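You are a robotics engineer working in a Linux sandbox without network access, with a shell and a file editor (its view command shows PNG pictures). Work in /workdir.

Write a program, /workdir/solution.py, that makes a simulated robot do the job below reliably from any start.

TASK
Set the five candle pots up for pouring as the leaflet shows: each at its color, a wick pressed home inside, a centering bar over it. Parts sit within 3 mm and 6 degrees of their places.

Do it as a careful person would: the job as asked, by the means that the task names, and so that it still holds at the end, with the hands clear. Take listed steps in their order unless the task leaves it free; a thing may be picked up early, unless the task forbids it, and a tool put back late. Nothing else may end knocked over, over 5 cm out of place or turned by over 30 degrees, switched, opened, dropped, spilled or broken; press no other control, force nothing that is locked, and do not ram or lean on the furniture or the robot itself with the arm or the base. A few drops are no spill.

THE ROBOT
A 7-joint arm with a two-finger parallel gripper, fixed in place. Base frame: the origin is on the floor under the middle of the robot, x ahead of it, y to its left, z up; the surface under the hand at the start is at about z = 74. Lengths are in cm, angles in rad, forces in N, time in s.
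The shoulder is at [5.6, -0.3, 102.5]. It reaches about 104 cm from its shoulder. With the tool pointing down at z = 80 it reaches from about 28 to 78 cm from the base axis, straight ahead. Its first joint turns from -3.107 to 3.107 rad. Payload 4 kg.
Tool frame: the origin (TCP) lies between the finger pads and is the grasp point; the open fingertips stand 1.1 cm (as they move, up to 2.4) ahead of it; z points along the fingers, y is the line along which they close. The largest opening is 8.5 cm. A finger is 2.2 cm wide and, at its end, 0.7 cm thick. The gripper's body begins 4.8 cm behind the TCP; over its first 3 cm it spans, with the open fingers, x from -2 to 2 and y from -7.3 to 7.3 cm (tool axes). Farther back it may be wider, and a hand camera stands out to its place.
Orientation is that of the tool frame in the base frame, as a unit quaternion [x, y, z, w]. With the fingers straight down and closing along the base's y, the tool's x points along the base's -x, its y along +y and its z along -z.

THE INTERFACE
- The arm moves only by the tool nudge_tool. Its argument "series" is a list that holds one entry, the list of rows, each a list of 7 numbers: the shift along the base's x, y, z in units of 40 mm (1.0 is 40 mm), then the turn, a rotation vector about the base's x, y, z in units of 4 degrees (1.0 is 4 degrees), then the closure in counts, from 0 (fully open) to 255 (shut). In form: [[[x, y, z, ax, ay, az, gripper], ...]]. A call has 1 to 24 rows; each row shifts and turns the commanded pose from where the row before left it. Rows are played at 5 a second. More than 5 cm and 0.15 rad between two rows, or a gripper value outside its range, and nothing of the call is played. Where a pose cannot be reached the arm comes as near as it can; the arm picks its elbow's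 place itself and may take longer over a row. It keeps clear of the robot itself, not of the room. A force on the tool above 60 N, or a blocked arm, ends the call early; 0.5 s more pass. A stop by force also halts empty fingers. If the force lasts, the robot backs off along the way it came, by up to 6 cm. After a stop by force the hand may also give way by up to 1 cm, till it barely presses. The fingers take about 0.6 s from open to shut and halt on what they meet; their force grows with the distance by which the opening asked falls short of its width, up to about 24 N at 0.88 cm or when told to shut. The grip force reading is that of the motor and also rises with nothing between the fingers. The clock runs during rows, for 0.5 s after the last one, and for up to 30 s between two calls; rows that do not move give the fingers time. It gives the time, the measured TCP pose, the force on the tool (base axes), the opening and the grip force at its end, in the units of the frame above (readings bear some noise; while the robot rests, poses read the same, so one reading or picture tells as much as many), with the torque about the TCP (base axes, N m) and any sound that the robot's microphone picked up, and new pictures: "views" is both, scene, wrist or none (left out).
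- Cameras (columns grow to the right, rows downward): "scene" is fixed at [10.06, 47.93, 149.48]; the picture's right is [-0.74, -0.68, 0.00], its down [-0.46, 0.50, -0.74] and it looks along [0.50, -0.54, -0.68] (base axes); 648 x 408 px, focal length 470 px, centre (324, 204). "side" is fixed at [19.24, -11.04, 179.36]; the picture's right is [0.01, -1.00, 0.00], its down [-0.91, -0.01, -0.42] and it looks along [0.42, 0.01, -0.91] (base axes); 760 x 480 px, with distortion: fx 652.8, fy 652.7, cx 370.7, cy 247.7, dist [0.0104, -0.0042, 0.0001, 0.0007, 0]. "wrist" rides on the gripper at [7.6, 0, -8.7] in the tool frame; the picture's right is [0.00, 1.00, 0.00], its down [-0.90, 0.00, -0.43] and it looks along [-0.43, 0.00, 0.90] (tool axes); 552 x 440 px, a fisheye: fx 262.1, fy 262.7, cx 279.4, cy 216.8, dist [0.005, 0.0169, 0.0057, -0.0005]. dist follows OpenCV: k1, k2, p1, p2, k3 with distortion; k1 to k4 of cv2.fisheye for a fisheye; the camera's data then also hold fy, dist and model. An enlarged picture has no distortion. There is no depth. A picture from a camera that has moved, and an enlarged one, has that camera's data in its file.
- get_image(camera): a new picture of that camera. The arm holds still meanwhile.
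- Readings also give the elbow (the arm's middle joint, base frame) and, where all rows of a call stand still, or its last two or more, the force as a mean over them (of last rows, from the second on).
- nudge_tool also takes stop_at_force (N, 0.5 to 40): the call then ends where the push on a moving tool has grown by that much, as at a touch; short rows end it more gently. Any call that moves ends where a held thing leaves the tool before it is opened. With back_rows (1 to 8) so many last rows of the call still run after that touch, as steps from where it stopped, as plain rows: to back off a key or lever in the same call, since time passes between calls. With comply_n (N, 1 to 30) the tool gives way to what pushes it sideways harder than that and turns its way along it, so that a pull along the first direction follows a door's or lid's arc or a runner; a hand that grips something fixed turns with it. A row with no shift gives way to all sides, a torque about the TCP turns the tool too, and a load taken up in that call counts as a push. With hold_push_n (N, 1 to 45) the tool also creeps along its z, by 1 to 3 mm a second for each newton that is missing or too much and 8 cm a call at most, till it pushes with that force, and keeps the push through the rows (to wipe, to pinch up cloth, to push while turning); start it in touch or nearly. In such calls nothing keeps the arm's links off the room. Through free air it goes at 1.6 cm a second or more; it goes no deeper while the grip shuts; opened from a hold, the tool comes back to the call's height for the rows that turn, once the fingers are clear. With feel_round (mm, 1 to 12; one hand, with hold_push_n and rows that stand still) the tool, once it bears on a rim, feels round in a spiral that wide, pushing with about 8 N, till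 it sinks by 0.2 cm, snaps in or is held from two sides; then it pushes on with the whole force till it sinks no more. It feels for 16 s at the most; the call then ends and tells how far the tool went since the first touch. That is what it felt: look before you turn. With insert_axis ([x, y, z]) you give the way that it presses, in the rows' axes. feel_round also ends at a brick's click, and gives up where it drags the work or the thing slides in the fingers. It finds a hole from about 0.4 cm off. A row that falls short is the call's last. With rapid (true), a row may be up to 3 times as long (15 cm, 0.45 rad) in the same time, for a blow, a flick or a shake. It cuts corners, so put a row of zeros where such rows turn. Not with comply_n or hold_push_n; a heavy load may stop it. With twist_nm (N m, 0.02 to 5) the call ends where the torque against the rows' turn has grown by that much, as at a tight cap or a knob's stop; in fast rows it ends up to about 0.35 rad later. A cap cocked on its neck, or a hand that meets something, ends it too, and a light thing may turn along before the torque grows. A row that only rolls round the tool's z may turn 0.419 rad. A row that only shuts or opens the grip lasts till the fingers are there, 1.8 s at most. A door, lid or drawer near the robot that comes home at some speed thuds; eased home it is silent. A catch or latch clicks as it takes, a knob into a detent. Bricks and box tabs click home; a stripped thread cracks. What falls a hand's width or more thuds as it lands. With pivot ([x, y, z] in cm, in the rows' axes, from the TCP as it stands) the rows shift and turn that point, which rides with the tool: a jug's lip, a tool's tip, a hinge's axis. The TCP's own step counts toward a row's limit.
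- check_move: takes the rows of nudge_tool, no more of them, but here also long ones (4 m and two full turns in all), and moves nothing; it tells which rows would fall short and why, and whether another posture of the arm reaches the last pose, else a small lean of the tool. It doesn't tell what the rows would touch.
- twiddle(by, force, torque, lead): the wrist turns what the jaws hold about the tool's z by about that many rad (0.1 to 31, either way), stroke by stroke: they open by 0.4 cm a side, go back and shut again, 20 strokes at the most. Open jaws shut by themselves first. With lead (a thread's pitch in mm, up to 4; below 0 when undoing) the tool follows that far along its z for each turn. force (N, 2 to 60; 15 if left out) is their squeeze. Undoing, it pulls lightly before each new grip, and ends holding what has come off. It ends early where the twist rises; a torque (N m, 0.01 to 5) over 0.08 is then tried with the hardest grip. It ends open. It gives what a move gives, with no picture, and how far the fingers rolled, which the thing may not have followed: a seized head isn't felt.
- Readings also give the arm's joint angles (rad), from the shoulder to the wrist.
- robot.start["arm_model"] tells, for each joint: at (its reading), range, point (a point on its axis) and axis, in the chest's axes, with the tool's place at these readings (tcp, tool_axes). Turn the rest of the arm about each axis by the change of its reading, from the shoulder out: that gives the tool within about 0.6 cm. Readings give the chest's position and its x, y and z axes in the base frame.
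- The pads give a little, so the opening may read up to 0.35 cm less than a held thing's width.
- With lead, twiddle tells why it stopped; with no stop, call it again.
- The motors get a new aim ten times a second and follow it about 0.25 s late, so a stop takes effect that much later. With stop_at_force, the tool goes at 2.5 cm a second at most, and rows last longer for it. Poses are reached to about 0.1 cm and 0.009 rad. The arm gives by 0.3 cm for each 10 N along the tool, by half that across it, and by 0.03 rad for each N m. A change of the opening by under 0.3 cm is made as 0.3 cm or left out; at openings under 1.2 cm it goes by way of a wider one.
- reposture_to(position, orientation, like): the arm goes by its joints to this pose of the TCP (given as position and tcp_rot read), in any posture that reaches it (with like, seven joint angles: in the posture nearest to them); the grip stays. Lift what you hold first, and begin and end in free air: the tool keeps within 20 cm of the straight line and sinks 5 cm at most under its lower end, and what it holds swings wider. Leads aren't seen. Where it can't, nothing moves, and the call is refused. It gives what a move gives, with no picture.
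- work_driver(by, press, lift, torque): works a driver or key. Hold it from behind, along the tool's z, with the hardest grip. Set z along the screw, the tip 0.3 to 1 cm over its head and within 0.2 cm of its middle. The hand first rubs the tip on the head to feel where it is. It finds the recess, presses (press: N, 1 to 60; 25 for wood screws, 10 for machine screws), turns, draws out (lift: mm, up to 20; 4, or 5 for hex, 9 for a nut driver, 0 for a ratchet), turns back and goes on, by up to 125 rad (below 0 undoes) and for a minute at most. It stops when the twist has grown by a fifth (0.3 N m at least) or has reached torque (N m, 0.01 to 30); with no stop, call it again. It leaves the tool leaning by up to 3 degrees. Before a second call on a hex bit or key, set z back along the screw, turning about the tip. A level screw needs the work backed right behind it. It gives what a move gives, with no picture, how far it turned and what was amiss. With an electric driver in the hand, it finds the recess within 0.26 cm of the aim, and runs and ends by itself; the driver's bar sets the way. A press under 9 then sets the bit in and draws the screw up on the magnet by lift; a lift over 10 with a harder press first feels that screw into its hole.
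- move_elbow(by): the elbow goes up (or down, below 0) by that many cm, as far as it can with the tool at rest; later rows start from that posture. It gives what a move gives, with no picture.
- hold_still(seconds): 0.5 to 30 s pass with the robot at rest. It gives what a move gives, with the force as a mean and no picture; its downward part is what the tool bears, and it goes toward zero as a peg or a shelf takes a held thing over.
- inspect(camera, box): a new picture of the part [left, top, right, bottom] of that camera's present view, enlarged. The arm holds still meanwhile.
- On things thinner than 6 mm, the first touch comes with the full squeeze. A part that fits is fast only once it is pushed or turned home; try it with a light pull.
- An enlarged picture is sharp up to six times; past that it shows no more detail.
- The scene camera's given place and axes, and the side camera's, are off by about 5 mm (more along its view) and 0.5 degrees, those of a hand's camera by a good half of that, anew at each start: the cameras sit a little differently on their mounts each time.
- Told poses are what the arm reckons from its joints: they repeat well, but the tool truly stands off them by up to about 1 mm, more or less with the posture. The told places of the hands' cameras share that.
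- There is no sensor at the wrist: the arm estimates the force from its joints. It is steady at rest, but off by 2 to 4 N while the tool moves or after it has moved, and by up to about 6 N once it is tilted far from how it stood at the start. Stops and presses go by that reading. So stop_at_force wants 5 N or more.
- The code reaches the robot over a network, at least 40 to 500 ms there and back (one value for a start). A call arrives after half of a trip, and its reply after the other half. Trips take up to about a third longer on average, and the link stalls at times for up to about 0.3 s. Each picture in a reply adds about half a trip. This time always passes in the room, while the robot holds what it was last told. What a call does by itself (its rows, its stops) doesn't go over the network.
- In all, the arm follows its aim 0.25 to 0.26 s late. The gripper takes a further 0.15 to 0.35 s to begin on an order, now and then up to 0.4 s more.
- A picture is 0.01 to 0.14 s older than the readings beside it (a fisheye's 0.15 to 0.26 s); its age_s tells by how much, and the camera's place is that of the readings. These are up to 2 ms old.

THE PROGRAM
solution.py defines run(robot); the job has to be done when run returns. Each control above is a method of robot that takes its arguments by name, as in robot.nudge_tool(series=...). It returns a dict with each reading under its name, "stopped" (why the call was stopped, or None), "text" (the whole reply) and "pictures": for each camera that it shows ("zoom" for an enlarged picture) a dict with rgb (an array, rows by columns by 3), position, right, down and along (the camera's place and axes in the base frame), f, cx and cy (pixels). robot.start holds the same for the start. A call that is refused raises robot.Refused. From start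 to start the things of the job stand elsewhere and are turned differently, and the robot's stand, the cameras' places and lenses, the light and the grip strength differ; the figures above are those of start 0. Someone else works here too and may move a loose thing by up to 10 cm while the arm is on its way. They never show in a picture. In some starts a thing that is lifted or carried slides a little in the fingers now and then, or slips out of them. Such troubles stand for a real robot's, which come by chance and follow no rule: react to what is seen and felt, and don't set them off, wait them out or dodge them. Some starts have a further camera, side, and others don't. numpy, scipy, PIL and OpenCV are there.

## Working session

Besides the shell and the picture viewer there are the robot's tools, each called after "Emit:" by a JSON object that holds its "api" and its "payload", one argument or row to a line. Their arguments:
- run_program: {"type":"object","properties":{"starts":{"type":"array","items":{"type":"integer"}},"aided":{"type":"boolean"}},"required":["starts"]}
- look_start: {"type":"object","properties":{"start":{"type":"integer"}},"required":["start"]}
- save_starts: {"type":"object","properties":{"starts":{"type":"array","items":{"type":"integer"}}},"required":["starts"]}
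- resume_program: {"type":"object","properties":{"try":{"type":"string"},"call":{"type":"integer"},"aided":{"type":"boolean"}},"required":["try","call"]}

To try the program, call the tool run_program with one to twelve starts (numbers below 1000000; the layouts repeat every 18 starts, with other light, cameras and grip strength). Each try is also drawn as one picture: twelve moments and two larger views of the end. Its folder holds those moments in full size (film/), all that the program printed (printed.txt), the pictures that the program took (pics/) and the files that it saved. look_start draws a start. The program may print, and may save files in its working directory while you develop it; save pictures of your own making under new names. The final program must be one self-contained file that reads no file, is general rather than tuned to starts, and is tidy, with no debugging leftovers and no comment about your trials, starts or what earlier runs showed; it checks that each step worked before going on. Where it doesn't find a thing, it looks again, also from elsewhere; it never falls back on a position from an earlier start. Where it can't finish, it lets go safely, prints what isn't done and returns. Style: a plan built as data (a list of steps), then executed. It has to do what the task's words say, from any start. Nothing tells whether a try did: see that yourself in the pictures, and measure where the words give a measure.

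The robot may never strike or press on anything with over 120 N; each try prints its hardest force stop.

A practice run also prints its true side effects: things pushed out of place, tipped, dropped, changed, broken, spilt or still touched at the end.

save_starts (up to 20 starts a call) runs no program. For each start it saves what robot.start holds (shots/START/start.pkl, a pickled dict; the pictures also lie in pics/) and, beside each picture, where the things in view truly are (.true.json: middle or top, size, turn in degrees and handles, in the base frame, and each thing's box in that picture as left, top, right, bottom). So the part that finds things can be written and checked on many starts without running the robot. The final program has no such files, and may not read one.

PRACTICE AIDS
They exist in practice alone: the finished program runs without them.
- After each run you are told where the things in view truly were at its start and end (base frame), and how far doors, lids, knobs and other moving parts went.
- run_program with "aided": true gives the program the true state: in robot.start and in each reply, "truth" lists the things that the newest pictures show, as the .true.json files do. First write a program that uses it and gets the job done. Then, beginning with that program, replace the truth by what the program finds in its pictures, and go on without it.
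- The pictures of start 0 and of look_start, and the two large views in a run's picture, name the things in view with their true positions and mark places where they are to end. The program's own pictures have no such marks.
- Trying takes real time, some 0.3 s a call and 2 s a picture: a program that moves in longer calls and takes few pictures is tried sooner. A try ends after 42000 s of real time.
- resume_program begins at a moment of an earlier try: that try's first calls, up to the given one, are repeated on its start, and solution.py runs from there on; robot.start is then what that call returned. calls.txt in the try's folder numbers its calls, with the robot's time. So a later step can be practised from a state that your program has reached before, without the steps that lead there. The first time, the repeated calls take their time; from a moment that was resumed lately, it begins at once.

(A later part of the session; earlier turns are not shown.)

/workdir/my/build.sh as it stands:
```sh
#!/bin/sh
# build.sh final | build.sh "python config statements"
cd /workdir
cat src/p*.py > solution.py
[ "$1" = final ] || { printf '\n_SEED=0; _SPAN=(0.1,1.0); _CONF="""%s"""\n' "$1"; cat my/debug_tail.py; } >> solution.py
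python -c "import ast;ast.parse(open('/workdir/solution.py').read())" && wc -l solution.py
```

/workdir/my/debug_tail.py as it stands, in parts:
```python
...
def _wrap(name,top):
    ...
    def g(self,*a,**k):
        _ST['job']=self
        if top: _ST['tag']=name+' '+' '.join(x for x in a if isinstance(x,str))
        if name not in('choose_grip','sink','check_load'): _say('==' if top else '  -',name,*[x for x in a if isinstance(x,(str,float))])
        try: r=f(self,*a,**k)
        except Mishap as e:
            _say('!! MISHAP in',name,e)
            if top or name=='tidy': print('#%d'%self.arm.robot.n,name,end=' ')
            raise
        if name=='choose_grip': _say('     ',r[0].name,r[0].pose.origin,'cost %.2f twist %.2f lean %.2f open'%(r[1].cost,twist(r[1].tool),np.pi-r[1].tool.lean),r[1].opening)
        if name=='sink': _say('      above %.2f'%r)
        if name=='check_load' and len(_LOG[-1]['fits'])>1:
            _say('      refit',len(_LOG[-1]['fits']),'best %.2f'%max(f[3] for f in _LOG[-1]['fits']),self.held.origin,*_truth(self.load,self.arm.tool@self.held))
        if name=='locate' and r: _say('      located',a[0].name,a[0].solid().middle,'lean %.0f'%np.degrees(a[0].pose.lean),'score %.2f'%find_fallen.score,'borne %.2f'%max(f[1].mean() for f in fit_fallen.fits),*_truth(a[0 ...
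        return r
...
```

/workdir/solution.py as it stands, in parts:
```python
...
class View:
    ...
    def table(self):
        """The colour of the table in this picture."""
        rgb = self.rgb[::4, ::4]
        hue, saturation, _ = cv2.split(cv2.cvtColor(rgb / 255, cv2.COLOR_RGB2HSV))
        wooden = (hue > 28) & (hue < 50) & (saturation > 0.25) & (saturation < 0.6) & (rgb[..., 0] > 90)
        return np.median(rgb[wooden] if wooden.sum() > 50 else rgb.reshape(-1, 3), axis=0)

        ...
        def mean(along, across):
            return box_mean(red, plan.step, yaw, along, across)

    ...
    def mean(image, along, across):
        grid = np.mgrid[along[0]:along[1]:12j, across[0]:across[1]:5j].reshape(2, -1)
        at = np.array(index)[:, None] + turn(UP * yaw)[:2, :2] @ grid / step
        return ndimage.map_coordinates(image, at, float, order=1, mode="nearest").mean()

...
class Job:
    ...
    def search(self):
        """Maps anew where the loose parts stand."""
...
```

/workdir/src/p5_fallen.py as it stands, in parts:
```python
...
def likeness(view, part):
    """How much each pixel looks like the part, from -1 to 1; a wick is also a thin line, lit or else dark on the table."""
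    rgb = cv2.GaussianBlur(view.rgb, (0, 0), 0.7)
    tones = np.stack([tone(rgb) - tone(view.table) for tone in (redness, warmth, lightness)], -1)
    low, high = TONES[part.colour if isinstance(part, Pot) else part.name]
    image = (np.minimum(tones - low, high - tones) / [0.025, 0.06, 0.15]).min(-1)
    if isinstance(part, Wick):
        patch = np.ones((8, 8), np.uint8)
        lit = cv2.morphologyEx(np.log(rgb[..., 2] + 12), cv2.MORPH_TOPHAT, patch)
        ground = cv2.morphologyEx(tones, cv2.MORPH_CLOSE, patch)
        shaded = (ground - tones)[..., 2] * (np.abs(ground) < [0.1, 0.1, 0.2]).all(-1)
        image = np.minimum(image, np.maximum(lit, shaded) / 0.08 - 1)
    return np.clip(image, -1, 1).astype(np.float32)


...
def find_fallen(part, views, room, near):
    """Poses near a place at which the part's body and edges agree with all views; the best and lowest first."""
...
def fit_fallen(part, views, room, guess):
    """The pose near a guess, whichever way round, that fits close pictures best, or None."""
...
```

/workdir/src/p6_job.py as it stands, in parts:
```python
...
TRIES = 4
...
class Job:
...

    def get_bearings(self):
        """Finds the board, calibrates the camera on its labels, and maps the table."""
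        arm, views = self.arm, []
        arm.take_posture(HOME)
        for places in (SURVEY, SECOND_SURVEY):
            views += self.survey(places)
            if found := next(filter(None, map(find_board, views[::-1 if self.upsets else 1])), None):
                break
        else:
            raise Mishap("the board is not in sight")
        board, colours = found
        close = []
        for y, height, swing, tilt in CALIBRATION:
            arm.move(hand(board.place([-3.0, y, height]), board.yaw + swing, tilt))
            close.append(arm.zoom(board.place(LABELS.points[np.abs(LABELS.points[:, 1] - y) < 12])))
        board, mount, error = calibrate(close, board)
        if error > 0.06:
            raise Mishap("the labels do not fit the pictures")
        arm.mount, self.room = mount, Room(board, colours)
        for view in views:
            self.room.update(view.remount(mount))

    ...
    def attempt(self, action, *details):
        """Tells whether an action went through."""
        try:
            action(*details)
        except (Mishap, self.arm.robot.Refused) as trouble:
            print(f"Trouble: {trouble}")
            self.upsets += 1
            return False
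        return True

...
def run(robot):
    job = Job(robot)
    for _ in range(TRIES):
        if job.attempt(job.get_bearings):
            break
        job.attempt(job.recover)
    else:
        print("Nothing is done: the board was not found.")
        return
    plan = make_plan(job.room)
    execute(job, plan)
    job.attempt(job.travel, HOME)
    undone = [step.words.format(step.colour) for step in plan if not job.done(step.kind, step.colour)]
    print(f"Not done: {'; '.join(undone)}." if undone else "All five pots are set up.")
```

View /workdir/runs/022_start11/film.png

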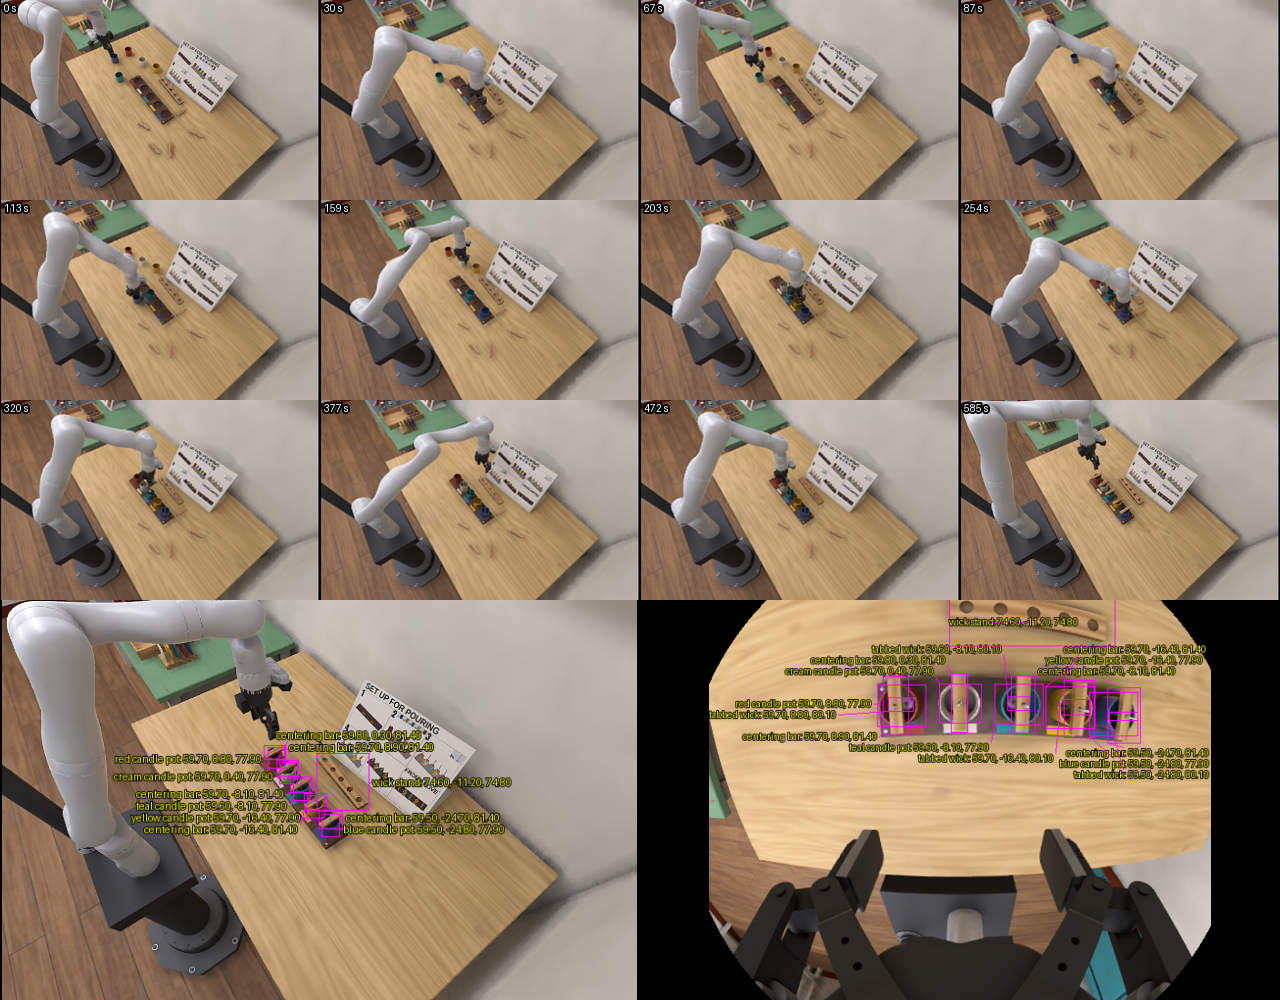

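```bash
cd /workdir && cp -r src my/src_ctx6 && sh my/build.sh final && awk 'length>120 {print FILENAME":"FNR": "length}' src/*.py; python -m pyflakes solution.py 2>&1 | head; python - <<'E'
import ast,re,collections
s=open('/workdir/solution.py').read()
t=ast.parse(s)
names=collections.Counter(re.findall(r'[A-Za-z_]\w*',s))
for n in ast.walk(t):
    if isinstance(n,(ast.FunctionDef,ast.ClassDef)) and names[n.name]<2: print('unused def',n.name)
    if isinstance(n,ast.Name) and isinstance(n.ctx,ast.Store) and names[n.id]<2: print('unused name',n.id,n.lineno)
    if isinstance(n,ast.Attribute) and isinstance(n.ctx,ast.Store) and names[n.attr]<2: print('unused attr',n.attr,n.lineno)
    if isinstance(n,ast.FunctionDef):
        body=ast.unparse(ast.Module(n.body,[]))
        for a in n.args.args:
            if a.arg!='self' and not re.search(r'\b'+a.arg+r'\b',body): print('unused arg',n.name,a.arg)
        st={x.id for x in ast.walk(n) if isinstance(x,ast.Name) and isinstance(x.ctx,ast.Store)}
        ld={x.id for x in ast.walk(n) if isinstance(x,ast.Name) and isinstance(x.ctx,ast.Load)}
        for v in st-ld-{'_'}: print('unused local',n.name,v)
E
grep -n "upsets\|\.score\|\.fits" src/*.py; grep -ln "find_fallen.score\|fit_fallen.fits" my/*.py
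```

```text
1680 solution.py
src/p5_fallen.py:15: 123
python3.13: No module named pyflakes
unused arg wick_outline eye
unused def __matmul__
unused arg signs views
unused arg top_side width
unused arg signs views
src/p5_fallen.py:105:        find_fallen.score = best
src/p5_fallen.py:128:    fit_fallen.fits = []
src/p5_fallen.py:134:        fit_fallen.fits.append((pose, borne))
src/p6_job.py:28:        self.checked, self.upsets = set(), 0
src/p6_job.py:46:            if found := next(filter(None, map(find_board, views[::-1 if self.upsets else 1])), None):
src/p6_job.py:266:            self.upsets += 1
my/debug_tail.py
my/t_fall.py
my/t_fit.py
my/t_flip.py
my/t_tmp.py
```

```bash
cd /workdir && python - <<'E'
import re
def sub(path,old,new):
    s=open(path).read(); assert s.count(old)==1,(path,old,s.count(old)); open(path,'w').write(s.replace(old,new))
f='src/p5_fallen.py'
sub(f,"        find_fallen.score = best\n","")
sub(f,"    fit_fallen.fits = []\n","")
sub(f,"        fit_fallen.fits.append((pose, borne))\n","")
sub(f,'"""How much each pixel looks like the part, from -1 to 1; a wick is also a thin line, lit or else dark on the table."""',
      '"""How much each pixel looks like the part, from -1 to 1; a wick is also a thin line, light or dark."""')
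f='src/p6_job.py'
sub(f,"        self.checked, self.upsets = set(), 0\n","        self.checked = set()\n")
sub(f,'''    def get_bearings(self):
        """Finds the board, calibrates the camera on its labels, and maps the table."""''',
'''    def get_bearings(self, first):
        """Finds the board in a picture from the `first` on, calibrates the camera on it, and maps the table."""''')
sub(f,"views[::-1 if self.upsets else 1]","views[first:]")
sub(f,"            self.upsets += 1\n","")
sub(f,"except (Mishap, self.arm.robot.Refused) as trouble:","except (Mishap, ValueError, self.arm.robot.Refused) as trouble:")
sub(f,'''    for _ in range(TRIES):
        if job.attempt(job.get_bearings):''','''    for first in range(TRIES):
        if job.attempt(job.get_bearings, first):''')
f='my/debug_tail.py'
sub(f,"""'score %.2f'%find_fallen.score,'borne %.2f'%max(f[1].mean() for f in fit_fallen.fits),""","")
E
sh my/build.sh final && awk 'length>120 {print FNR": "length}' solution.py; grep -n "#" solution.py | grep -v "^[0-9]*:# -----" | cut -c1-160; grep -n "open(\|pickle\|truth\|debug\|time\." solution.py; python -c "import solution"; rm -rf __pycache__
```

```text
1676 solution.py
250:# An outline is a set of points on a thing's edges, in the thing's own axes, each with the edge's direction,
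251:# the direction out of the shape, and the cue that tells how the picture changes on the way out.
353:# The board's pose is the middle of its middle socket at the height of its top, with x pointing to its back.
448:# A pot's pose is the middle of its rim, with z pointing out of it.
487:# A wick's pose is the middle of its tab's top, with z pointing along the wick.
513:# A bar's pose is the middle of its top, with x pointing along it.
872:# A place to hold a part by: how unwelcome it is, a point of the part and how far behind the fingertips it is
873:# to lie, the hand's yaw, the opening to come with, and the width held.
1110:# The spans of redness, warmth and lightness, against the table, in which each thing's colour lies.
1269:    # ---- looking
1381:    # ---- moving
1412:    # ---- taking and putting down
1497:    # ---- after a mishap
1544:    # ---- the steps
1629:# A step is done once the part of its kind is placed at its colour, and it needs the part of another kind there.
```

Emit:
{"api": "run_program", "payload": {
  "starts": [36,37,38,39,40,41,42,43,44],
  "aided": false
}}

```text
start 36: the program ran to its end; ended at 608 s after 258 calls; force stops 0; side effects: none; picture: runs/023_start36/film.png
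truly, at the start (base frame, cm): red candle pot middle [77.6, 29.6, 77.1], turned 59.0 degrees; centering bar middle [45.1, -27.8, 74.7], turned -28.0 degrees; cream candle pot middle [67.4, 23.0, 77.1], turned 137.0 degrees; centering bar middle [52.5, -35.8, 74.7], turned -59.0 degrees; teal candle pot middle [46.2, 19.5, 77.1], turned -29.0 degrees; centering bar middle [70.2, -29.7, 74.7], turned 84.0 degrees; yellow candle pot middle [70.0, 11.3, 77.1], turned -116.0 degrees; centering bar middle [64.3, -54.3, 74.7], turned -155.0 degrees; blue candle pot middle [53.0, 29.3, 77.1], turned 149.0 degrees; centering bar middle [58.9, -46.7, 74.7], turned -176.0 degrees; tabbed wick middle [69.4, 1.0, 79.5], turned -80.0 degrees; tabbed wick middle [70.3, -4.1, 79.5], turned -80.0 degrees; tabbed wick middle [71.3, -9.2, 79.5], turned -80.0 degrees; tabbed wick middle [72.2, -14.3, 79.5], turned -80.0 degrees; tabbed wick middle [73.2, -19.4, 79.5], turned -80.0 degrees; wick stand middle [71.3, -9.2, 74.8], turned -80.0 degrees
truly, at the end (base frame, cm): red candle pot middle [59.7, 8.8, 77.9], turned 36.0 degrees; centering bar middle [59.8, 8.8, 81.4], turned 0.0 degrees; cream candle pot middle [59.7, 0.3, 77.9], turned 123.0 degrees; centering bar middle [59.8, 0.3, 81.4], turned 0.0 degrees; teal candle pot middle [59.7, -8.1, 77.9], turned -55.0 degrees; centering bar middle [59.7, -16.3, 81.4], turned 180.0 degrees; yellow candle pot middle [59.6, -16.4, 77.9], turned -126.0 degrees; centering bar middle [59.7, -24.9, 81.4], turned -180.0 degrees; blue candle pot middle [59.6, -24.8, 77.9], turned 116.0 degrees; centering bar middle [59.8, -8.1, 81.4], turned -180.0 degrees; tabbed wick middle [59.7, 8.8, 80.1], turned -77.0 degrees; tabbed wick middle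 [59.7, 0.3, 80.1], turned -70.0 degrees; tabbed wick middle [59.7, -8.1, 80.1], turned -72.0 degrees; tabbed wick middle [59.6, -16.4, 80.1], turned -68.0 degrees; tabbed wick middle [59.6, -24.8, 80.1], turned -64.0 degrees; wick stand middle [71.2, -9.2, 74.8], turned -80.0 degrees
All five pots are set up.

start 37: the program ran to its end; ended at 555 s after 248 calls; force stops 0; side effects: none; picture: runs/023_start37/film.png
truly, at the start (base frame, cm): red candle pot middle [74.6, 43.2, 77.1], turned -84.0 degrees; centering bar middle [40.4, -7.0, 74.7], turned 78.0 degrees; cream candle pot middle [73.3, 34.2, 77.1], turned -55.0 degrees; centering bar middle [63.8, -20.6, 74.7], turned -115.0 degrees; teal candle pot middle [47.6, 32.2, 77.1], turned -46.0 degrees; centering bar middle [73.1, -25.6, 74.7], turned -137.0 degrees; yellow candle pot middle [71.0, 22.8, 77.1], turned -79.0 degrees; centering bar middle [45.9, -25.9, 74.7], turned -97.0 degrees; blue candle pot middle [63.8, 42.0, 77.1], turned 116.0 degrees; centering bar middle [61.9, -30.3, 74.7], turned 19.0 degrees; tabbed wick middle [74.3, 11.1, 79.5], turned -94.0 degrees; tabbed wick middle [73.9, 5.9, 79.5], turned -94.0 degrees; tabbed wick middle [73.5, 0.8, 79.5], turned -94.0 degrees; tabbed wick middle [73.2, -4.4, 79.5], turned -94.0 degrees; tabbed wick middle [72.8, -9.6, 79.5], turned -94.0 degrees
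truly, at the end (base frame, cm): red candle pot middle [59.5, 23.8, 77.9], turned -111.0 degrees; centering bar middle [59.7, 7.0, 81.4], turned -180.0 degrees; cream candle pot middle [59.6, 15.5, 77.9], turned -77.0 degrees; centering bar middle [59.7, -1.4, 81.4], turned 180.0 degrees; teal candle pot middle [59.7, 6.9, 77.9], turned -79.0 degrees; centering bar middle [59.6, -9.9, 81.4], turned 180.0 degrees; yellow candle pot middle [59.7, -1.4, 77.9], turned -98.0 degrees; centering bar middle [59.6, 15.4, 81.4], turned 0.0 degrees; blue candle pot middle [59.5, -9.9, 77.9], turned 84.0 degrees; centering bar middle [59.6, 23.7, 81.4], turned 0.0 degrees; tabbed wick middle [59.5, 23.8, 80.1], turned -110.0 degrees; tabbed wick middle [59.6, 15.5, 80.1], turned -103.0 degrees; tabbed wick middle [59.7, 6.9, 80.1], turned -110.0 degrees; tabbed wick middle [59.7, -1.4, 80.1], turned -91.0 degrees; tabbed wick middle [59.5, -9.9, 80.1], turned -85.0 degrees; wick stand middle [73.5, 1.1, 74.8], turned -94.0 degrees
All five pots are set up.

start 38: the program ran to its end; ended at 518 s after 253 calls; force stops 0; side effects: none; picture: runs/023_start38/film.png
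truly, at the start (base frame, cm): red candle pot middle [82.4, 33.2, 77.1], turned 41.0 degrees; centering bar middle [48.8, -13.0, 74.7], turned -105.0 degrees; cream candle pot middle [72.6, 26.8, 77.1], turned -80.0 degrees; centering bar middle [64.9, -30.4, 74.7], turned 70.0 degrees; teal candle pot middle [60.4, 21.6, 77.1], turned 91.0 degrees; centering bar middle [76.8, -33.2, 74.7], turned -37.0 degrees; yellow candle pot middle [72.2, 15.4, 77.1], turned -60.0 degrees; centering bar middle [42.5, -38.7, 74.7], turned -23.0 degrees; blue candle pot middle [46.0, 25.3, 77.1], turned -17.0 degrees; centering bar middle [56.6, -38.1, 74.7], turned 86.0 degrees; tabbed wick middle [73.5, 2.6, 79.5], turned -105.0 degrees; tabbed wick middle [72.2, -2.4, 79.5], turned -105.0 degrees; tabbed wick middle [70.8, -7.4, 79.5], turned -105.0 degrees; tabbed wick middle [69.5, -12.4, 79.5], turned -105.0 degrees; tabbed wick middle [68.1, -17.4, 79.5], turned -105.0 degrees
truly, at the end (base frame, cm): red candle pot middle [59.5, 8.8, 77.9], turned 18.0 degrees; centering bar middle [59.6, -8.0, 81.4], turned 0.0 degrees; cream candle pot middle [59.7, 0.5, 77.9], turned -101.0 degrees; centering bar middle [59.6, -24.7, 81.4], turned 0.0 degrees; teal candle pot middle [59.6, -8.0, 77.9], turned 69.0 degrees; centering bar middle [59.7, -16.4, 81.4], turned 0.0 degrees; yellow candle pot middle [59.6, -16.4, 77.9], turned -74.0 degrees; centering bar middle [59.6, 8.8, 81.4], turned 0.0 degrees; blue candle pot middle [59.6, -24.7, 77.9], turned -50.0 degrees; centering bar middle [59.7, 0.5, 81.4], turned 180.0 degrees; tabbed wick middle [59.5, 8.8, 80.1], turned -110.0 degrees; tabbed wick middle [59.7, 0.5, 80.1], turned -112.0 degrees; tabbed wick middle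 [59.6, -8.0, 80.1], turned -101.0 degrees; tabbed wick middle [59.6, -16.4, 80.1], turned -95.0 degrees; tabbed wick middle [59.6, -24.7, 80.1], turned -90.0 degrees; wick stand middle [70.8, -7.4, 74.8], turned -105.0 degrees
All five pots are set up.

start 39: the program ran to its end; ended at 671 s after 279 calls; force stops 0; side effects: none; picture: runs/023_start39/film.png
truly, at the start (base frame, cm): red candle pot middle [69.0, 22.5, 77.1], turned 79.0 degrees; centering bar middle [42.8, -37.9, 74.7], turned -130.0 degrees; cream candle pot middle [71.6, 13.7, 77.1], turned -85.0 degrees; centering bar middle [62.7, -40.9, 74.7], turned -109.0 degrees; teal candle pot middle [45.8, -0.2, 77.1], turned 16.0 degrees; centering bar middle [74.5, -32.5, 74.7], turned 71.0 degrees; yellow candle pot middle [76.4, 4.9, 77.1], turned -79.0 degrees; centering bar middle [52.1, -42.8, 74.7], turned -89.0 degrees; blue candle pot middle [41.3, 10.3, 77.1], turned -85.0 degrees; centering bar middle [71.2, -49.8, 74.7], turned 105.0 degrees; tabbed wick middle [73.3, -3.3, 79.5], turned -98.0 degrees; tabbed wick middle [72.6, -8.5, 79.5], turned -98.0 degrees; tabbed wick middle [71.9, -13.6, 79.5], turned -98.0 degrees; tabbed wick middle [71.2, -18.8, 79.5], turned -98.0 degrees; tabbed wick middle [70.4, -23.9, 79.5], turned -98.0 degrees; wick stand middle [71.9, -13.6, 74.8], turned -98.0 degrees
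truly, at the end (base frame, cm): red candle pot middle [59.6, 3.9, 77.9], turned 59.0 degrees; centering bar middle [59.7, -13.0, 81.4], turned 0.0 degrees; cream candle pot middle [59.7, -4.6, 77.9], turned -97.0 degrees; centering bar middle [59.8, -21.4, 81.4], turned 180.0 degrees; teal candle pot middle [59.7, -13.0, 77.9], turned 15.0 degrees; centering bar middle [59.8, -4.6, 81.4], turned 0.0 degrees; yellow candle pot middle [59.7, -21.4, 77.9], turned -82.0 degrees; centering bar middle [59.7, 3.8, 81.4], turned 0.0 degrees; blue candle pot middle [59.7, -29.8, 77.9], turned -101.0 degrees; centering bar middle [59.7, -29.7, 81.4], turned -180.0 degrees; tabbed wick middle [59.6, 3.9, 80.1], turned -99.0 degrees; tabbed wick middle [59.7, -4.6, 80.1], turned -91.0 degrees; tabbed wick middle [59.7, -13.0, 80.1], turned -86.0 degrees; tabbed wick middle [59.7, -21.4, 80.1], turned -79.0 degrees; tabbed wick middle [59.7, -29.8, 80.1], turned -63.0 degrees; wick stand middle [71.9, -13.2, 74.8], turned -98.0 degrees
Trouble: the fingers did not close on the bar
All five pots are set up.

start 40: the program ran to its end; ended at 628 s after 276 calls; force stops 0; side effects: none; picture: runs/023_start40/film.png
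truly, at the start (base frame, cm): red candle pot middle [68.8, 35.8, 77.1], turned 142.0 degrees; centering bar middle [51.5, -30.0, 74.7], turned -18.0 degrees; cream candle pot middle [71.6, 25.0, 77.1], turned 55.0 degrees; centering bar middle [61.9, -31.8, 74.7], turned -114.0 degrees; teal candle pot middle [58.8, 25.2, 77.1], turned 25.0 degrees; centering bar middle [70.0, -32.1, 74.7], turned 175.0 degrees; yellow candle pot middle [73.8, 15.6, 77.1], turned -140.0 degrees; centering bar middle [68.3, -49.5, 74.7], turned 93.0 degrees; blue candle pot middle [57.8, 41.2, 77.1], turned -112.0 degrees; centering bar middle [50.1, -44.5, 74.7], turned 45.0 degrees; tabbed wick middle [72.5, 6.6, 79.5], turned -90.0 degrees; tabbed wick middle [72.6, 1.4, 79.5], turned -90.0 degrees; tabbed wick middle [72.6, -3.8, 79.5], turned -90.0 degrees; tabbed wick middle [72.6, -9.0, 79.5], turned -90.0 degrees; tabbed wick middle [72.7, -14.2, 79.5], turned -90.0 degrees
truly, at the end (base frame, cm): red candle pot middle [59.7, 13.8, 77.9], turned 166.0 degrees; centering bar middle [59.8, 13.8, 81.4], turned 0.0 degrees; cream candle pot middle [59.5, 5.4, 77.9], turned 37.0 degrees; centering bar middle [59.7, -3.1, 81.4], turned 0.0 degrees; teal candle pot middle [59.7, -3.0, 77.9], turned 0.0 degrees; centering bar middle [59.6, 5.4, 81.4], turned 180.0 degrees; yellow candle pot middle [59.6, -11.4, 77.9], turned -152.0 degrees; centering bar middle [59.7, -19.8, 81.4], turned -180.0 degrees; blue candle pot middle [59.7, -19.8, 77.9], turned -148.0 degrees; centering bar middle [59.7, -11.4, 81.4], turned 0.0 degrees; tabbed wick middle [59.7, 13.8, 80.1], turned -96.0 degrees; tabbed wick middle [59.5, 5.4, 80.1], turned -91.0 degrees; tabbed wick middle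 [59.7, -3.0, 80.1], turned -79.0 degrees; tabbed wick middle [59.6, -11.4, 80.1], turned -80.0 degrees; tabbed wick middle [59.7, -19.8, 80.1], turned -72.0 degrees; wick stand middle [72.6, -3.7, 74.8], turned -90.0 degrees
Trouble: stopped in row 14: the held thing left the tool; the commanded pose is now the measured one
All five pots are set up.

start 41: the program ran to its end; ended at 530 s after 264 calls; force stops 0; side effects: none; picture: runs/023_start41/film.png
truly, at the start (base frame, cm): red candle pot middle [81.1, 30.4, 77.1], turned -88.0 degrees; centering bar middle [52.3, -33.3, 74.7], turned 12.0 degrees; cream candle pot middle [70.1, 28.7, 77.1], turned -88.0 degrees; centering bar middle [73.2, -22.8, 74.7], turned -65.0 degrees; teal candle pot middle [38.0, 21.5, 77.1], turned 126.0 degrees; centering bar middle [69.5, -35.2, 74.7], turned 6.0 degrees; yellow candle pot middle [68.4, 14.9, 77.1], turned 153.0 degrees; centering bar middle [48.7, -52.4, 74.7], turned -129.0 degrees; blue candle pot middle [66.5, 37.3, 77.1], turned -49.0 degrees; centering bar middle [67.0, -49.3, 74.7], turned -45.0 degrees; tabbed wick middle [69.3, 6.8, 79.5], turned -92.0 degrees; tabbed wick middle [69.1, 1.6, 79.5], turned -92.0 degrees; tabbed wick middle [68.9, -3.6, 79.5], turned -92.0 degrees; tabbed wick middle [68.7, -8.8, 79.5], turned -92.0 degrees; tabbed wick middle [68.5, -14.0, 79.5], turned -92.0 degrees; wick stand middle [68.9, -3.6, 74.8], turned -92.0 degrees
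truly, at the end (base frame, cm): red candle pot middle [59.7, 13.8, 77.9], turned -95.0 degrees; centering bar middle [59.8, 5.4, 81.4], turned 0.0 degrees; cream candle pot middle [59.7, 5.4, 77.9], turned -112.0 degrees; centering bar middle [59.7, 13.7, 81.4], turned 0.0 degrees; teal candle pot middle [59.6, -3.1, 77.9], turned 94.0 degrees; centering bar middle [59.8, -11.4, 81.4], turned 0.0 degrees; yellow candle pot middle [59.7, -11.4, 77.9], turned 111.0 degrees; centering bar middle [59.7, -3.0, 81.4], turned 0.0 degrees; blue candle pot middle [59.7, -19.9, 77.9], turned -80.0 degrees; centering bar middle [59.8, -19.8, 81.4], turned 0.0 degrees; tabbed wick middle [59.7, 13.8, 80.1], turned -115.0 degrees; tabbed wick middle [59.7, 5.4, 80.1], turned -99.0 degrees; tabbed wick middle [59.6, -3.1, 80.1], turned -84.0 degrees; tabbed wick middle [59.7, -11.4, 80.1], turned -72.0 degrees; tabbed wick middle [59.7, -19.9, 80.1], turned -66.0 degrees; wick stand middle [68.9, -3.7, 74.8], turned -92.0 degrees
All five pots are set up.

start 42: the program ran to its end; ended at 623 s after 292 calls; force stops 0; side effects: none; picture: runs/023_start42/film.png
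truly, at the start (base frame, cm): red candle pot middle [76.8, 26.9, 77.1], turned 80.0 degrees; centering bar middle [45.4, -41.5, 74.7], turned 96.0 degrees; cream candle pot middle [82.0, 18.7, 77.1], turned -5.0 degrees; centering bar middle [48.6, -31.4, 74.7], turned 164.0 degrees; teal candle pot middle [45.5, 8.0, 77.1], turned 112.0 degrees; centering bar middle [73.7, -33.0, 74.7], turned -115.0 degrees; yellow candle pot middle [67.6, 16.9, 77.1], turned -112.0 degrees; centering bar middle [58.9, -41.2, 74.7], turned -26.0 degrees; blue candle pot middle [56.4, 33.6, 77.1], turned -177.0 degrees; centering bar middle [52.6, -54.4, 74.7], turned 80.0 degrees; tabbed wick middle [72.2, 2.8, 79.5], turned -87.0 degrees; tabbed wick middle [72.5, -2.4, 79.5], turned -87.0 degrees; tabbed wick middle [72.8, -7.6, 79.5], turned -87.0 degrees; tabbed wick middle [73.1, -12.8, 79.5], turned -87.0 degrees; tabbed wick middle [73.4, -18.0, 79.5], turned -87.0 degrees
truly, at the end (base frame, cm): red candle pot middle [59.6, 8.8, 77.9], turned 59.0 degrees; centering bar middle [59.5, -16.3, 81.4], turned -180.0 degrees; cream candle pot middle [89.8, 18.8, 77.1], turned -4.0 degrees; centering bar middle [59.7, -8.0, 81.4], turned -180.0 degrees; teal candle pot middle [59.6, -7.9, 77.9], turned 101.0 degrees; centering bar middle [73.7, -33.0, 74.7], turned -115.0 degrees; yellow candle pot middle [59.6, -16.3, 77.9], turned -127.0 degrees; centering bar middle [59.6, 8.8, 81.4], turned 0.0 degrees; blue candle pot middle [59.7, -24.8, 77.9], turned 149.0 degrees; centering bar middle [59.7, -24.8, 81.4], turned -180.0 degrees; tabbed wick middle [72.1, 3.0, 79.5], turned -87.0 degrees; tabbed wick middle [59.7, -24.8, 80.1], turned -84.0 degrees; tabbed wick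 middle [59.6, 8.8, 80.1], turned -58.0 degrees; tabbed wick middle [59.6, -7.9, 80.1], turned -67.0 degrees; tabbed wick middle [59.6, -16.3, 80.1], turned -131.0 degrees; wick stand middle [72.7, -7.3, 74.8], turned -87.0 degrees
Trouble: there is no clear way
Trouble: there is no clear way
Trouble: there is no clear way
Trouble: there is no clear way
Trouble: stopped in row 9: the held thing left the tool; the commanded pose is now the measured one
Not done: seat the cream pot; press a wick into the cream pot; lay a bar on the cream pot; check the cream pot.

start 43: the program ran to its end; ended at 516 s after 263 calls; force stops 0; side effects: none; picture: runs/023_start43/film.png
truly, at the start (base frame, cm): red candle pot middle [76.8, 41.0, 77.1], turned -97.0 degrees; centering bar middle [39.4, -8.6, 74.7], turned -122.0 degrees; cream candle pot middle [67.9, 33.9, 77.1], turned -82.0 degrees; centering bar middle [44.9, -26.0, 74.7], turned -161.0 degrees; teal candle pot middle [45.1, 22.6, 77.1], turned -121.0 degrees; centering bar middle [76.2, -17.8, 74.7], turned 170.0 degrees; yellow candle pot middle [70.3, 23.6, 77.1], turned 68.0 degrees; centering bar middle [59.3, -38.2, 74.7], turned -98.0 degrees; blue candle pot middle [57.7, 44.4, 77.1], turned 57.0 degrees; centering bar middle [77.2, -39.2, 74.7], turned 71.0 degrees; tabbed wick middle [69.3, 8.6, 79.5], turned -79.0 degrees; tabbed wick middle [70.3, 3.5, 79.5], turned -79.0 degrees; tabbed wick middle [71.3, -1.6, 79.5], turned -79.0 degrees; tabbed wick middle [72.3, -6.7, 79.5], turned -79.0 degrees; tabbed wick middle [73.2, -11.8, 79.5], turned -79.0 degrees; wick stand middle [71.3, -1.6, 74.8], turned -79.0 degrees
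truly, at the end (base frame, cm): red candle pot middle [59.6, 23.7, 77.9], turned -126.0 degrees; centering bar middle [59.7, 7.0, 81.4], turned -180.0 degrees; cream candle pot middle [59.7, 15.4, 77.9], turned -111.0 degrees; centering bar middle [59.8, 15.4, 81.4], turned 180.0 degrees; teal candle pot middle [59.6, 6.9, 77.9], turned -151.0 degrees; centering bar middle [59.8, -1.5, 81.4], turned -180.0 degrees; yellow candle pot middle [59.6, -1.4, 77.9], turned 48.0 degrees; centering bar middle [59.6, 23.8, 81.4], turned 0.0 degrees; blue candle pot middle [59.7, -9.8, 77.9], turned 14.0 degrees; centering bar middle [59.7, -9.9, 81.4], turned 0.0 degrees; tabbed wick middle [59.6, 23.7, 80.1], turned -86.0 degrees; tabbed wick middle [59.7, 15.4, 80.1], turned -80.0 degrees; tabbed wick middle [59.6, 6.9, 80.1], turned -72.0 degrees; tabbed wick middle [59.6, -1.4, 80.1], turned -70.0 degrees; tabbed wick middle [59.7, -9.8, 80.1], turned -69.0 degrees; wick stand middle [71.3, -1.5, 74.8], turned -79.0 degrees
All five pots are set up.

start 44: the program ran to its end; ended at 629 s after 301 calls; force stops 0; side effects: none; picture: runs/023_start44/film.png
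truly, at the start (base frame, cm): red candle pot middle [79.4, 38.0, 77.1], turned -45.0 degrees; centering bar middle [47.0, -29.6, 74.7], turned -87.0 degrees; cream candle pot middle [74.7, 21.9, 77.1], turned -142.0 degrees; centering bar middle [73.5, -21.9, 74.7], turned 3.0 degrees; teal candle pot middle [50.8, 25.1, 77.1], turned 99.0 degrees; centering bar middle [72.3, -39.5, 74.7], turned 122.0 degrees; yellow candle pot middle [76.7, 10.2, 77.1], turned -179.0 degrees; centering bar middle [54.4, -40.5, 74.7], turned 161.0 degrees; blue candle pot middle [42.4, 35.0, 77.1], turned 161.0 degrees; centering bar middle [60.3, -52.9, 74.7], turned 43.0 degrees; tabbed wick middle [68.9, 4.6, 79.5], turned -89.0 degrees; tabbed wick middle [69.0, -0.6, 79.5], turned -89.0 degrees; tabbed wick middle [69.1, -5.8, 79.5], turned -89.0 degrees; tabbed wick middle [69.2, -11.0, 79.5], turned -89.0 degrees; tabbed wick middle [69.4, -16.2, 79.5], turned -89.0 degrees
truly, at the end (base frame, cm): red candle pot middle [59.6, 13.8, 77.9], turned -73.0 degrees; centering bar middle [59.6, 5.4, 81.4], turned 0.0 degrees; cream candle pot middle [59.5, 5.4, 77.9], turned -160.0 degrees; centering bar middle [59.7, -19.9, 81.4], turned 0.0 degrees; teal candle pot middle [59.7, -3.0, 77.9], turned 70.0 degrees; centering bar middle [59.7, -11.5, 81.4], turned 180.0 degrees; yellow candle pot middle [59.7, -11.4, 77.9], turned 169.0 degrees; centering bar middle [59.6, 13.8, 81.4], turned 180.0 degrees; blue candle pot middle [59.6, -19.8, 77.9], turned 117.0 degrees; centering bar middle [59.7, -3.1, 81.4], turned 0.0 degrees; tabbed wick middle [59.6, -19.8, 80.1], turned -94.0 degrees; tabbed wick middle [59.6, 13.8, 80.1], turned -88.0 degrees; tabbed wick middle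 [59.5, 5.4, 80.1], turned -80.0 degrees; tabbed wick middle [59.7, -3.0, 80.1], turned -72.0 degrees; tabbed wick middle [59.7, -11.4, 80.1], turned -70.0 degrees; wick stand middle [69.1, -5.8, 74.8], turned -89.0 degrees
Trouble: stopped in row 5: the held thing left the tool; the commanded pose is now the measured one
Trouble: stopped in row 4: the held thing left the tool; the commanded pose is now the measured one
All five pots are set up.
```

```bash
cd /workdir; ls runs/023_start42 | head; ls runs/023_start42/pics | wc -l; sed -n 1,110p runs/023_start42/calls.txt | cut -c1-150
```

```text
calls.txt
film
film.png
pics
printed.txt
solution.py
162
1 7.0 s reposture_to
2 8.2 s nudge_tool
3 8.4 s get_image
4 11.6 s nudge_tool
5 11.8 s get_image
6 14.3 s nudge_tool
7 14.6 s get_image
8 18.6 s nudge_tool
9 18.8 s get_image
10 22.9 s nudge_tool
11 23.1 s get_image
12 25.5 s nudge_tool
13 25.7 s get_image
14 29.1 s nudge_tool
15 29.3 s inspect
16 31.3 s nudge_tool
17 31.5 s inspect
18 33.6 s nudge_tool
19 33.8 s inspect
20 38.0 s nudge_tool
21 38.2 s inspect
22 43.8 s nudge_tool
23 46.0 s nudge_tool
24 46.2 s inspect
25 51.4 s nudge_tool
26 51.6 s inspect
27 66.7 s nudge_tool
28 66.9 s get_image
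29 68.9 s nudge_tool
30 73.0 s nudge_tool
31 75.3 s nudge_tool
32 79.4 s nudge_tool
33 79.6 s inspect
34 81.1 s nudge_tool
35 82.2 s nudge_tool
36 83.3 s nudge_tool
37 86.2 s nudge_tool
38 87.8 s nudge_tool
39 89.9 s nudge_tool
40 90.1 s inspect
41 94.4 s nudge_tool
42 94.6 s get_image
43 96.7 s nudge_tool
44 100.8 s nudge_tool
45 103.0 s nudge_tool
46 108.6 s nudge_tool
47 112.7 s nudge_tool
48 112.9 s inspect
49 114.3 s nudge_tool
50 115.4 s nudge_tool
51 116.5 s nudge_tool
52 119.4 s nudge_tool
53 120.9 s nudge_tool
54 123.0 s nudge_tool
55 123.2 s inspect
56 127.7 s nudge_tool
57 127.9 s get_image
58 130.4 s nudge_tool
59 134.6 s nudge_tool
60 136.8 s nudge_tool
61 142.3 s nudge_tool
62 143.4 s nudge_tool
63 143.6 s inspect
64 145.1 s nudge_tool
65 146.2 s nudge_tool
66 147.3 s nudge_tool
67 150.0 s nudge_tool
68 151.7 s nudge_tool
69 153.8 s nudge_tool
70 154.2 s inspect
71 158.8 s nudge_tool
72 159.0 s get_image
73 161.6 s nudge_tool
74 165.7 s nudge_tool
75 167.9 s nudge_tool
76 172.1 s nudge_tool
77 172.3 s inspect
78 173.7 s nudge_tool
79 174.8 s nudge_tool
80 178.3 s nudge_tool
81 179.8 s nudge_tool
82 181.9 s nudge_tool
83 182.2 s inspect
84 185.7 s nudge_tool
85 185.9 s get_image
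86 188.5 s nudge_tool
87 189.6 s nudge_tool
88 190.7 s nudge_tool
89 192.2 s nudge_tool
90 193.3 s nudge_tool
91 194.4 s nudge_tool
92 196.0 s nudge_tool
93 197.1 s nudge_tool
94 198.2 s nudge_tool
95 199.8 s nudge_tool
96 200.9 s nudge_tool
97 202.0 s nudge_tool
98 206.0 s nudge_tool
99 206.2 s get_image
100 208.9 s nudge_tool
101 212.2 s nudge_tool
102 213.7 s nudge_tool
103 216.2 s nudge_tool
104 217.5 s nudge_tool
105 219.2 s nudge_tool
106 220.3 s nudge_tool
107 223.5 s nudge_tool
108 223.7 s get_image
109 226.3 s nudge_tool
110 226.5 s get_image
```

View /workdir/runs/023_start42/film.png

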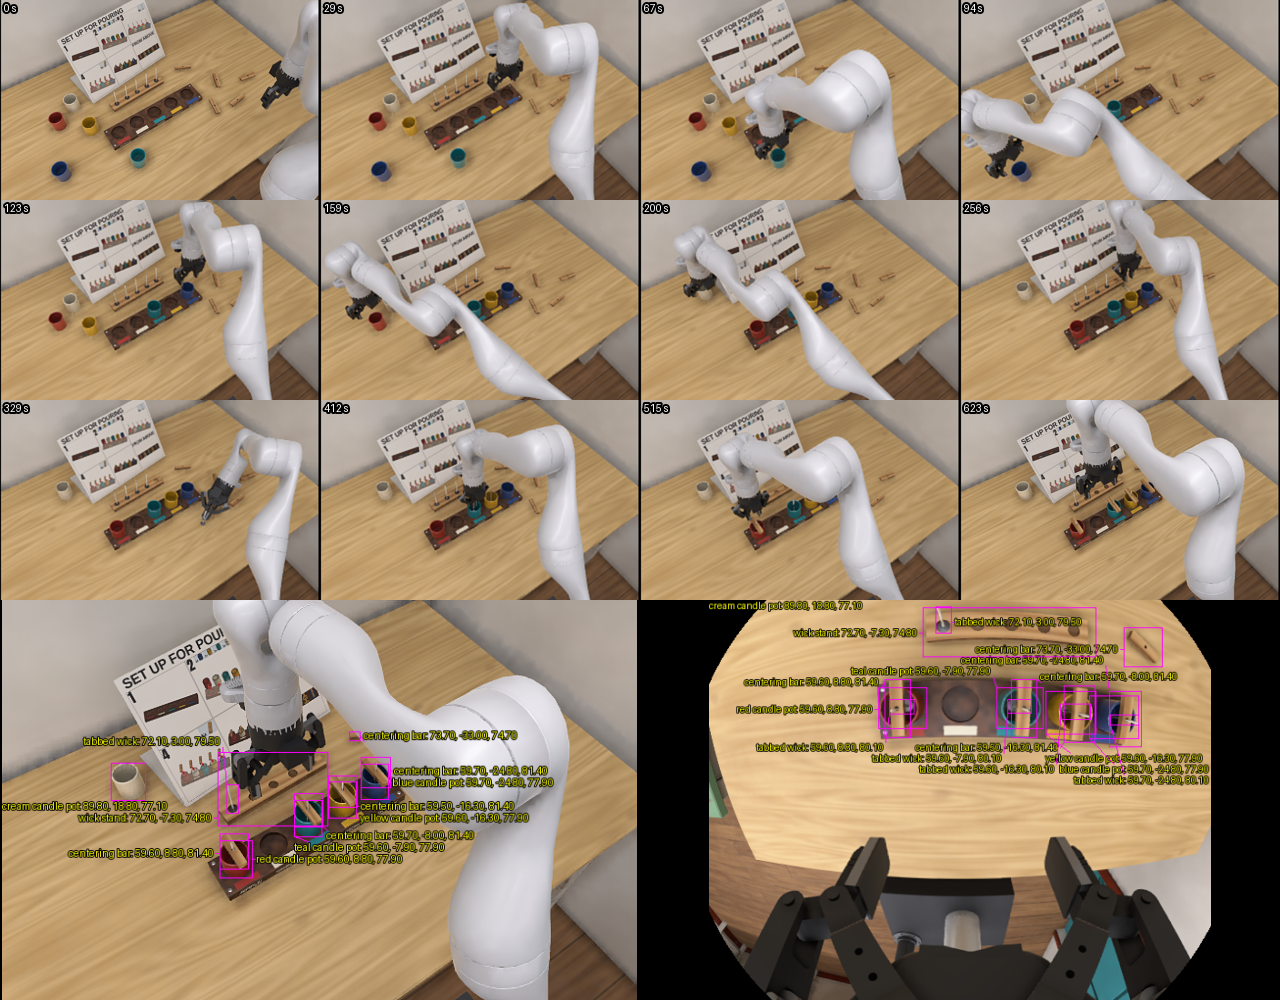

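```bash
cd /workdir && ls runs/023_start42/pics | sed -n 1,60p | tr '\n' ' '; echo; cat runs/023_start42/pics/$(ls runs/023_start42/pics | grep json | sed -n 5p); echo; cat my/t_near.py; cat my/t_grip.py
```

```text
000_scene.json 000_scene.png 000_side.json 000_side.png 000_wrist.json 000_wrist.png 004_wrist.json 004_wrist.png 006_wrist.json 006_wrist.png 009_wrist.json 009_wrist.png 011_wrist.json 011_wrist.png 014_wrist.json 014_wrist.png 016_wrist.json 016_wrist.png 019_zoom.json 019_zoom.png 021_zoom.json 021_zoom.png 023_zoom.json 023_zoom.png 026_zoom.json 026_zoom.png 030_zoom.json 030_zoom.png 033_zoom.json 033_zoom.png 036_wrist.json 036_wrist.png 043_zoom.json 043_zoom.png 051_zoom.json 051_zoom.png 054_wrist.json 054_wrist.png 062_zoom.json 062_zoom.png 071_zoom.json 071_zoom.png 073_wrist.json 073_wrist.png 081_zoom.json 081_zoom.png 089_zoom.json 089_zoom.png 092_wrist.json 092_wrist.png 098_zoom.json 098_zoom.png 105_zoom.json 105_zoom.png 107_wrist.json 107_wrist.png 123_wrist.json 123_wrist.png 134_wrist.json 134_wrist.png 
{"position": [51.91, 31.48, 113.62], "right": [0.5673, -0.8235, 0.0012], "down": [-0.7458, -0.5131, 0.425], "along": [-0.3494, -0.242, -0.9052], "f": 262.1, "cx": 279.4, "cy": 216.8, "fy": 262.7, "dist": [0.005, 0.0169, 0.0057, -0.0005], "model": "fisheye", "age_s": 0.209}
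# can parts that lie close to the row of pots be taken?  usage: t_near.py SEED N
from t_dry import *
import t_dry,falls,collections
L=pickle.load(open('/workdir/runs/021_start12/log2.pkl','rb'))
e=[e for e in L if e['tag'].startswith('lay_bar')][12]
K={'pot':m.Pot,'wick':m.Wick,'bar':m.Bar}; rng=np.random.default_rng(int(sys.argv[1]))
for kind,rot,z in [('bar',(0,0,0),.7),('bar',(np.pi/2,0,0),.9),('wick',(1.66,0,0),.55)]:
  for where,(x0,x1) in dict(front=(50,54),behind=(64,68)).items():
    res=collections.Counter(); fails=[]
    for n in range(int(sys.argv[2])):
        R=falls.room(e,m); R.parts=[p for p in R.parts if (p.placed and (kind=='bar' or not isinstance(p,m.Bar))) or m.apart(p.pose.origin,R.board.origin)>25]; part=K[kind](None)
        while True:
            part.pose=m.level([rng.uniform(x0,x1),rng.uniform(-32,6),74+z],rng.uniform(0,6.3))@m.Pose(np.zeros(3),m.turn(rot))@m.level(-part.middle)
            if m.clearance(R.solids(),part.solid().skin())>0.1: break
        R.parts.append(part); at=part.solid().middle
        J=t_dry.J=m.Job.__new__(m.Job); J.arm=FakeArm(); J.room=R; J.load=J.stray=None
        try:
            _,g=J.choose_grip([part]); J.arm.opening=g.opening; J.arm.w=g.width
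            J.travel(g.tool.moved(part.lift*m.UP)); J.close_on(part,g); J.set_aside(); res['ok']+=1
        except m.Mishap as x: res[str(x)[9:]]+=1; fails.append((float(at[0].round(1)),int(np.degrees(m.wrap(part.pose.yaw,np.pi)))))
    print(kind,np.round(rot[0],1),where,dict(res),fails[:6])
from t_dry import *
import t_dry,falls,os
K={'pot':m.Pot,'wick':m.Wick,'bar':m.Bar}
cache=pickle.load(open('poses.pkl','rb')) if os.path.exists('poses.pkl') else {}
for r in sys.argv[1:]:
  seen=set()
  for i,c in enumerate(falls.cases(r)):
    t=c['truth']
    if t['tilt']<3 or tuple(t['centre']) in seen: continue
    seen.add(tuple(t['centre'])); R=falls.room(c['entries'][0],m)
    part=K[c['kind']](m.level(c['at']),c['colour'] if c['kind']=='pot' else None)
    if (r,i) not in cache:
        V=[falls.view(e,m) for e in c['entries'] if e['pic'].get('model')=='fisheye'][:4]; Z=[falls.view(e,m) for e in c['entries'] if e['pic'].get('model')!='fisheye'][:4]
        g=next(m.find_fallen(part,V,R,c['at'])); p=m.fit_fallen(part,Z or V,R,g) or g; cache[r,i]=(p.origin,p.axes)
    part.pose=m.Pose(*cache[r,i]); R.parts.append(part)
    J=t_dry.J=m.Job.__new__(m.Job); J.arm=FakeArm(); J.room=R; J.load=J.stray=None
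    out=f"{r[2:]} {c['kind']} {t['centre']} {t['tilt']}/{np.degrees(part.pose.lean):.0f} top->{np.degrees(m.bearing(part.pose.axes[:,2])):.0f}"; t0=time.process_time()
    try:
        for k in range(4):
            _,g=J.choose_grip([part]); J.arm.opening=g.opening; J.arm.w=g.width
            J.travel(m.within_reach(g.tool.moved(part.lift*m.UP))); J.close_on(part,g)
            out+=f" | c{g.cost:.1f} tw{m.twist(g.tool):.1f} t{np.pi-g.tool.lean:.2f} w{g.width}"
            J.set_aside(); out+=f" > tw{m.twist(J.arm.aim):.1f} t{np.pi-J.arm.aim.lean:.2f} lean{np.degrees(part.pose.lean):.0f}"
            if part.stands_ready(): break
    except m.Mishap as e: out+=' !! '+str(e)
    print(out,'%.1fs'%(time.process_time()-t0))
pickle.dump(cache,open('poses.pkl','wb'))
```

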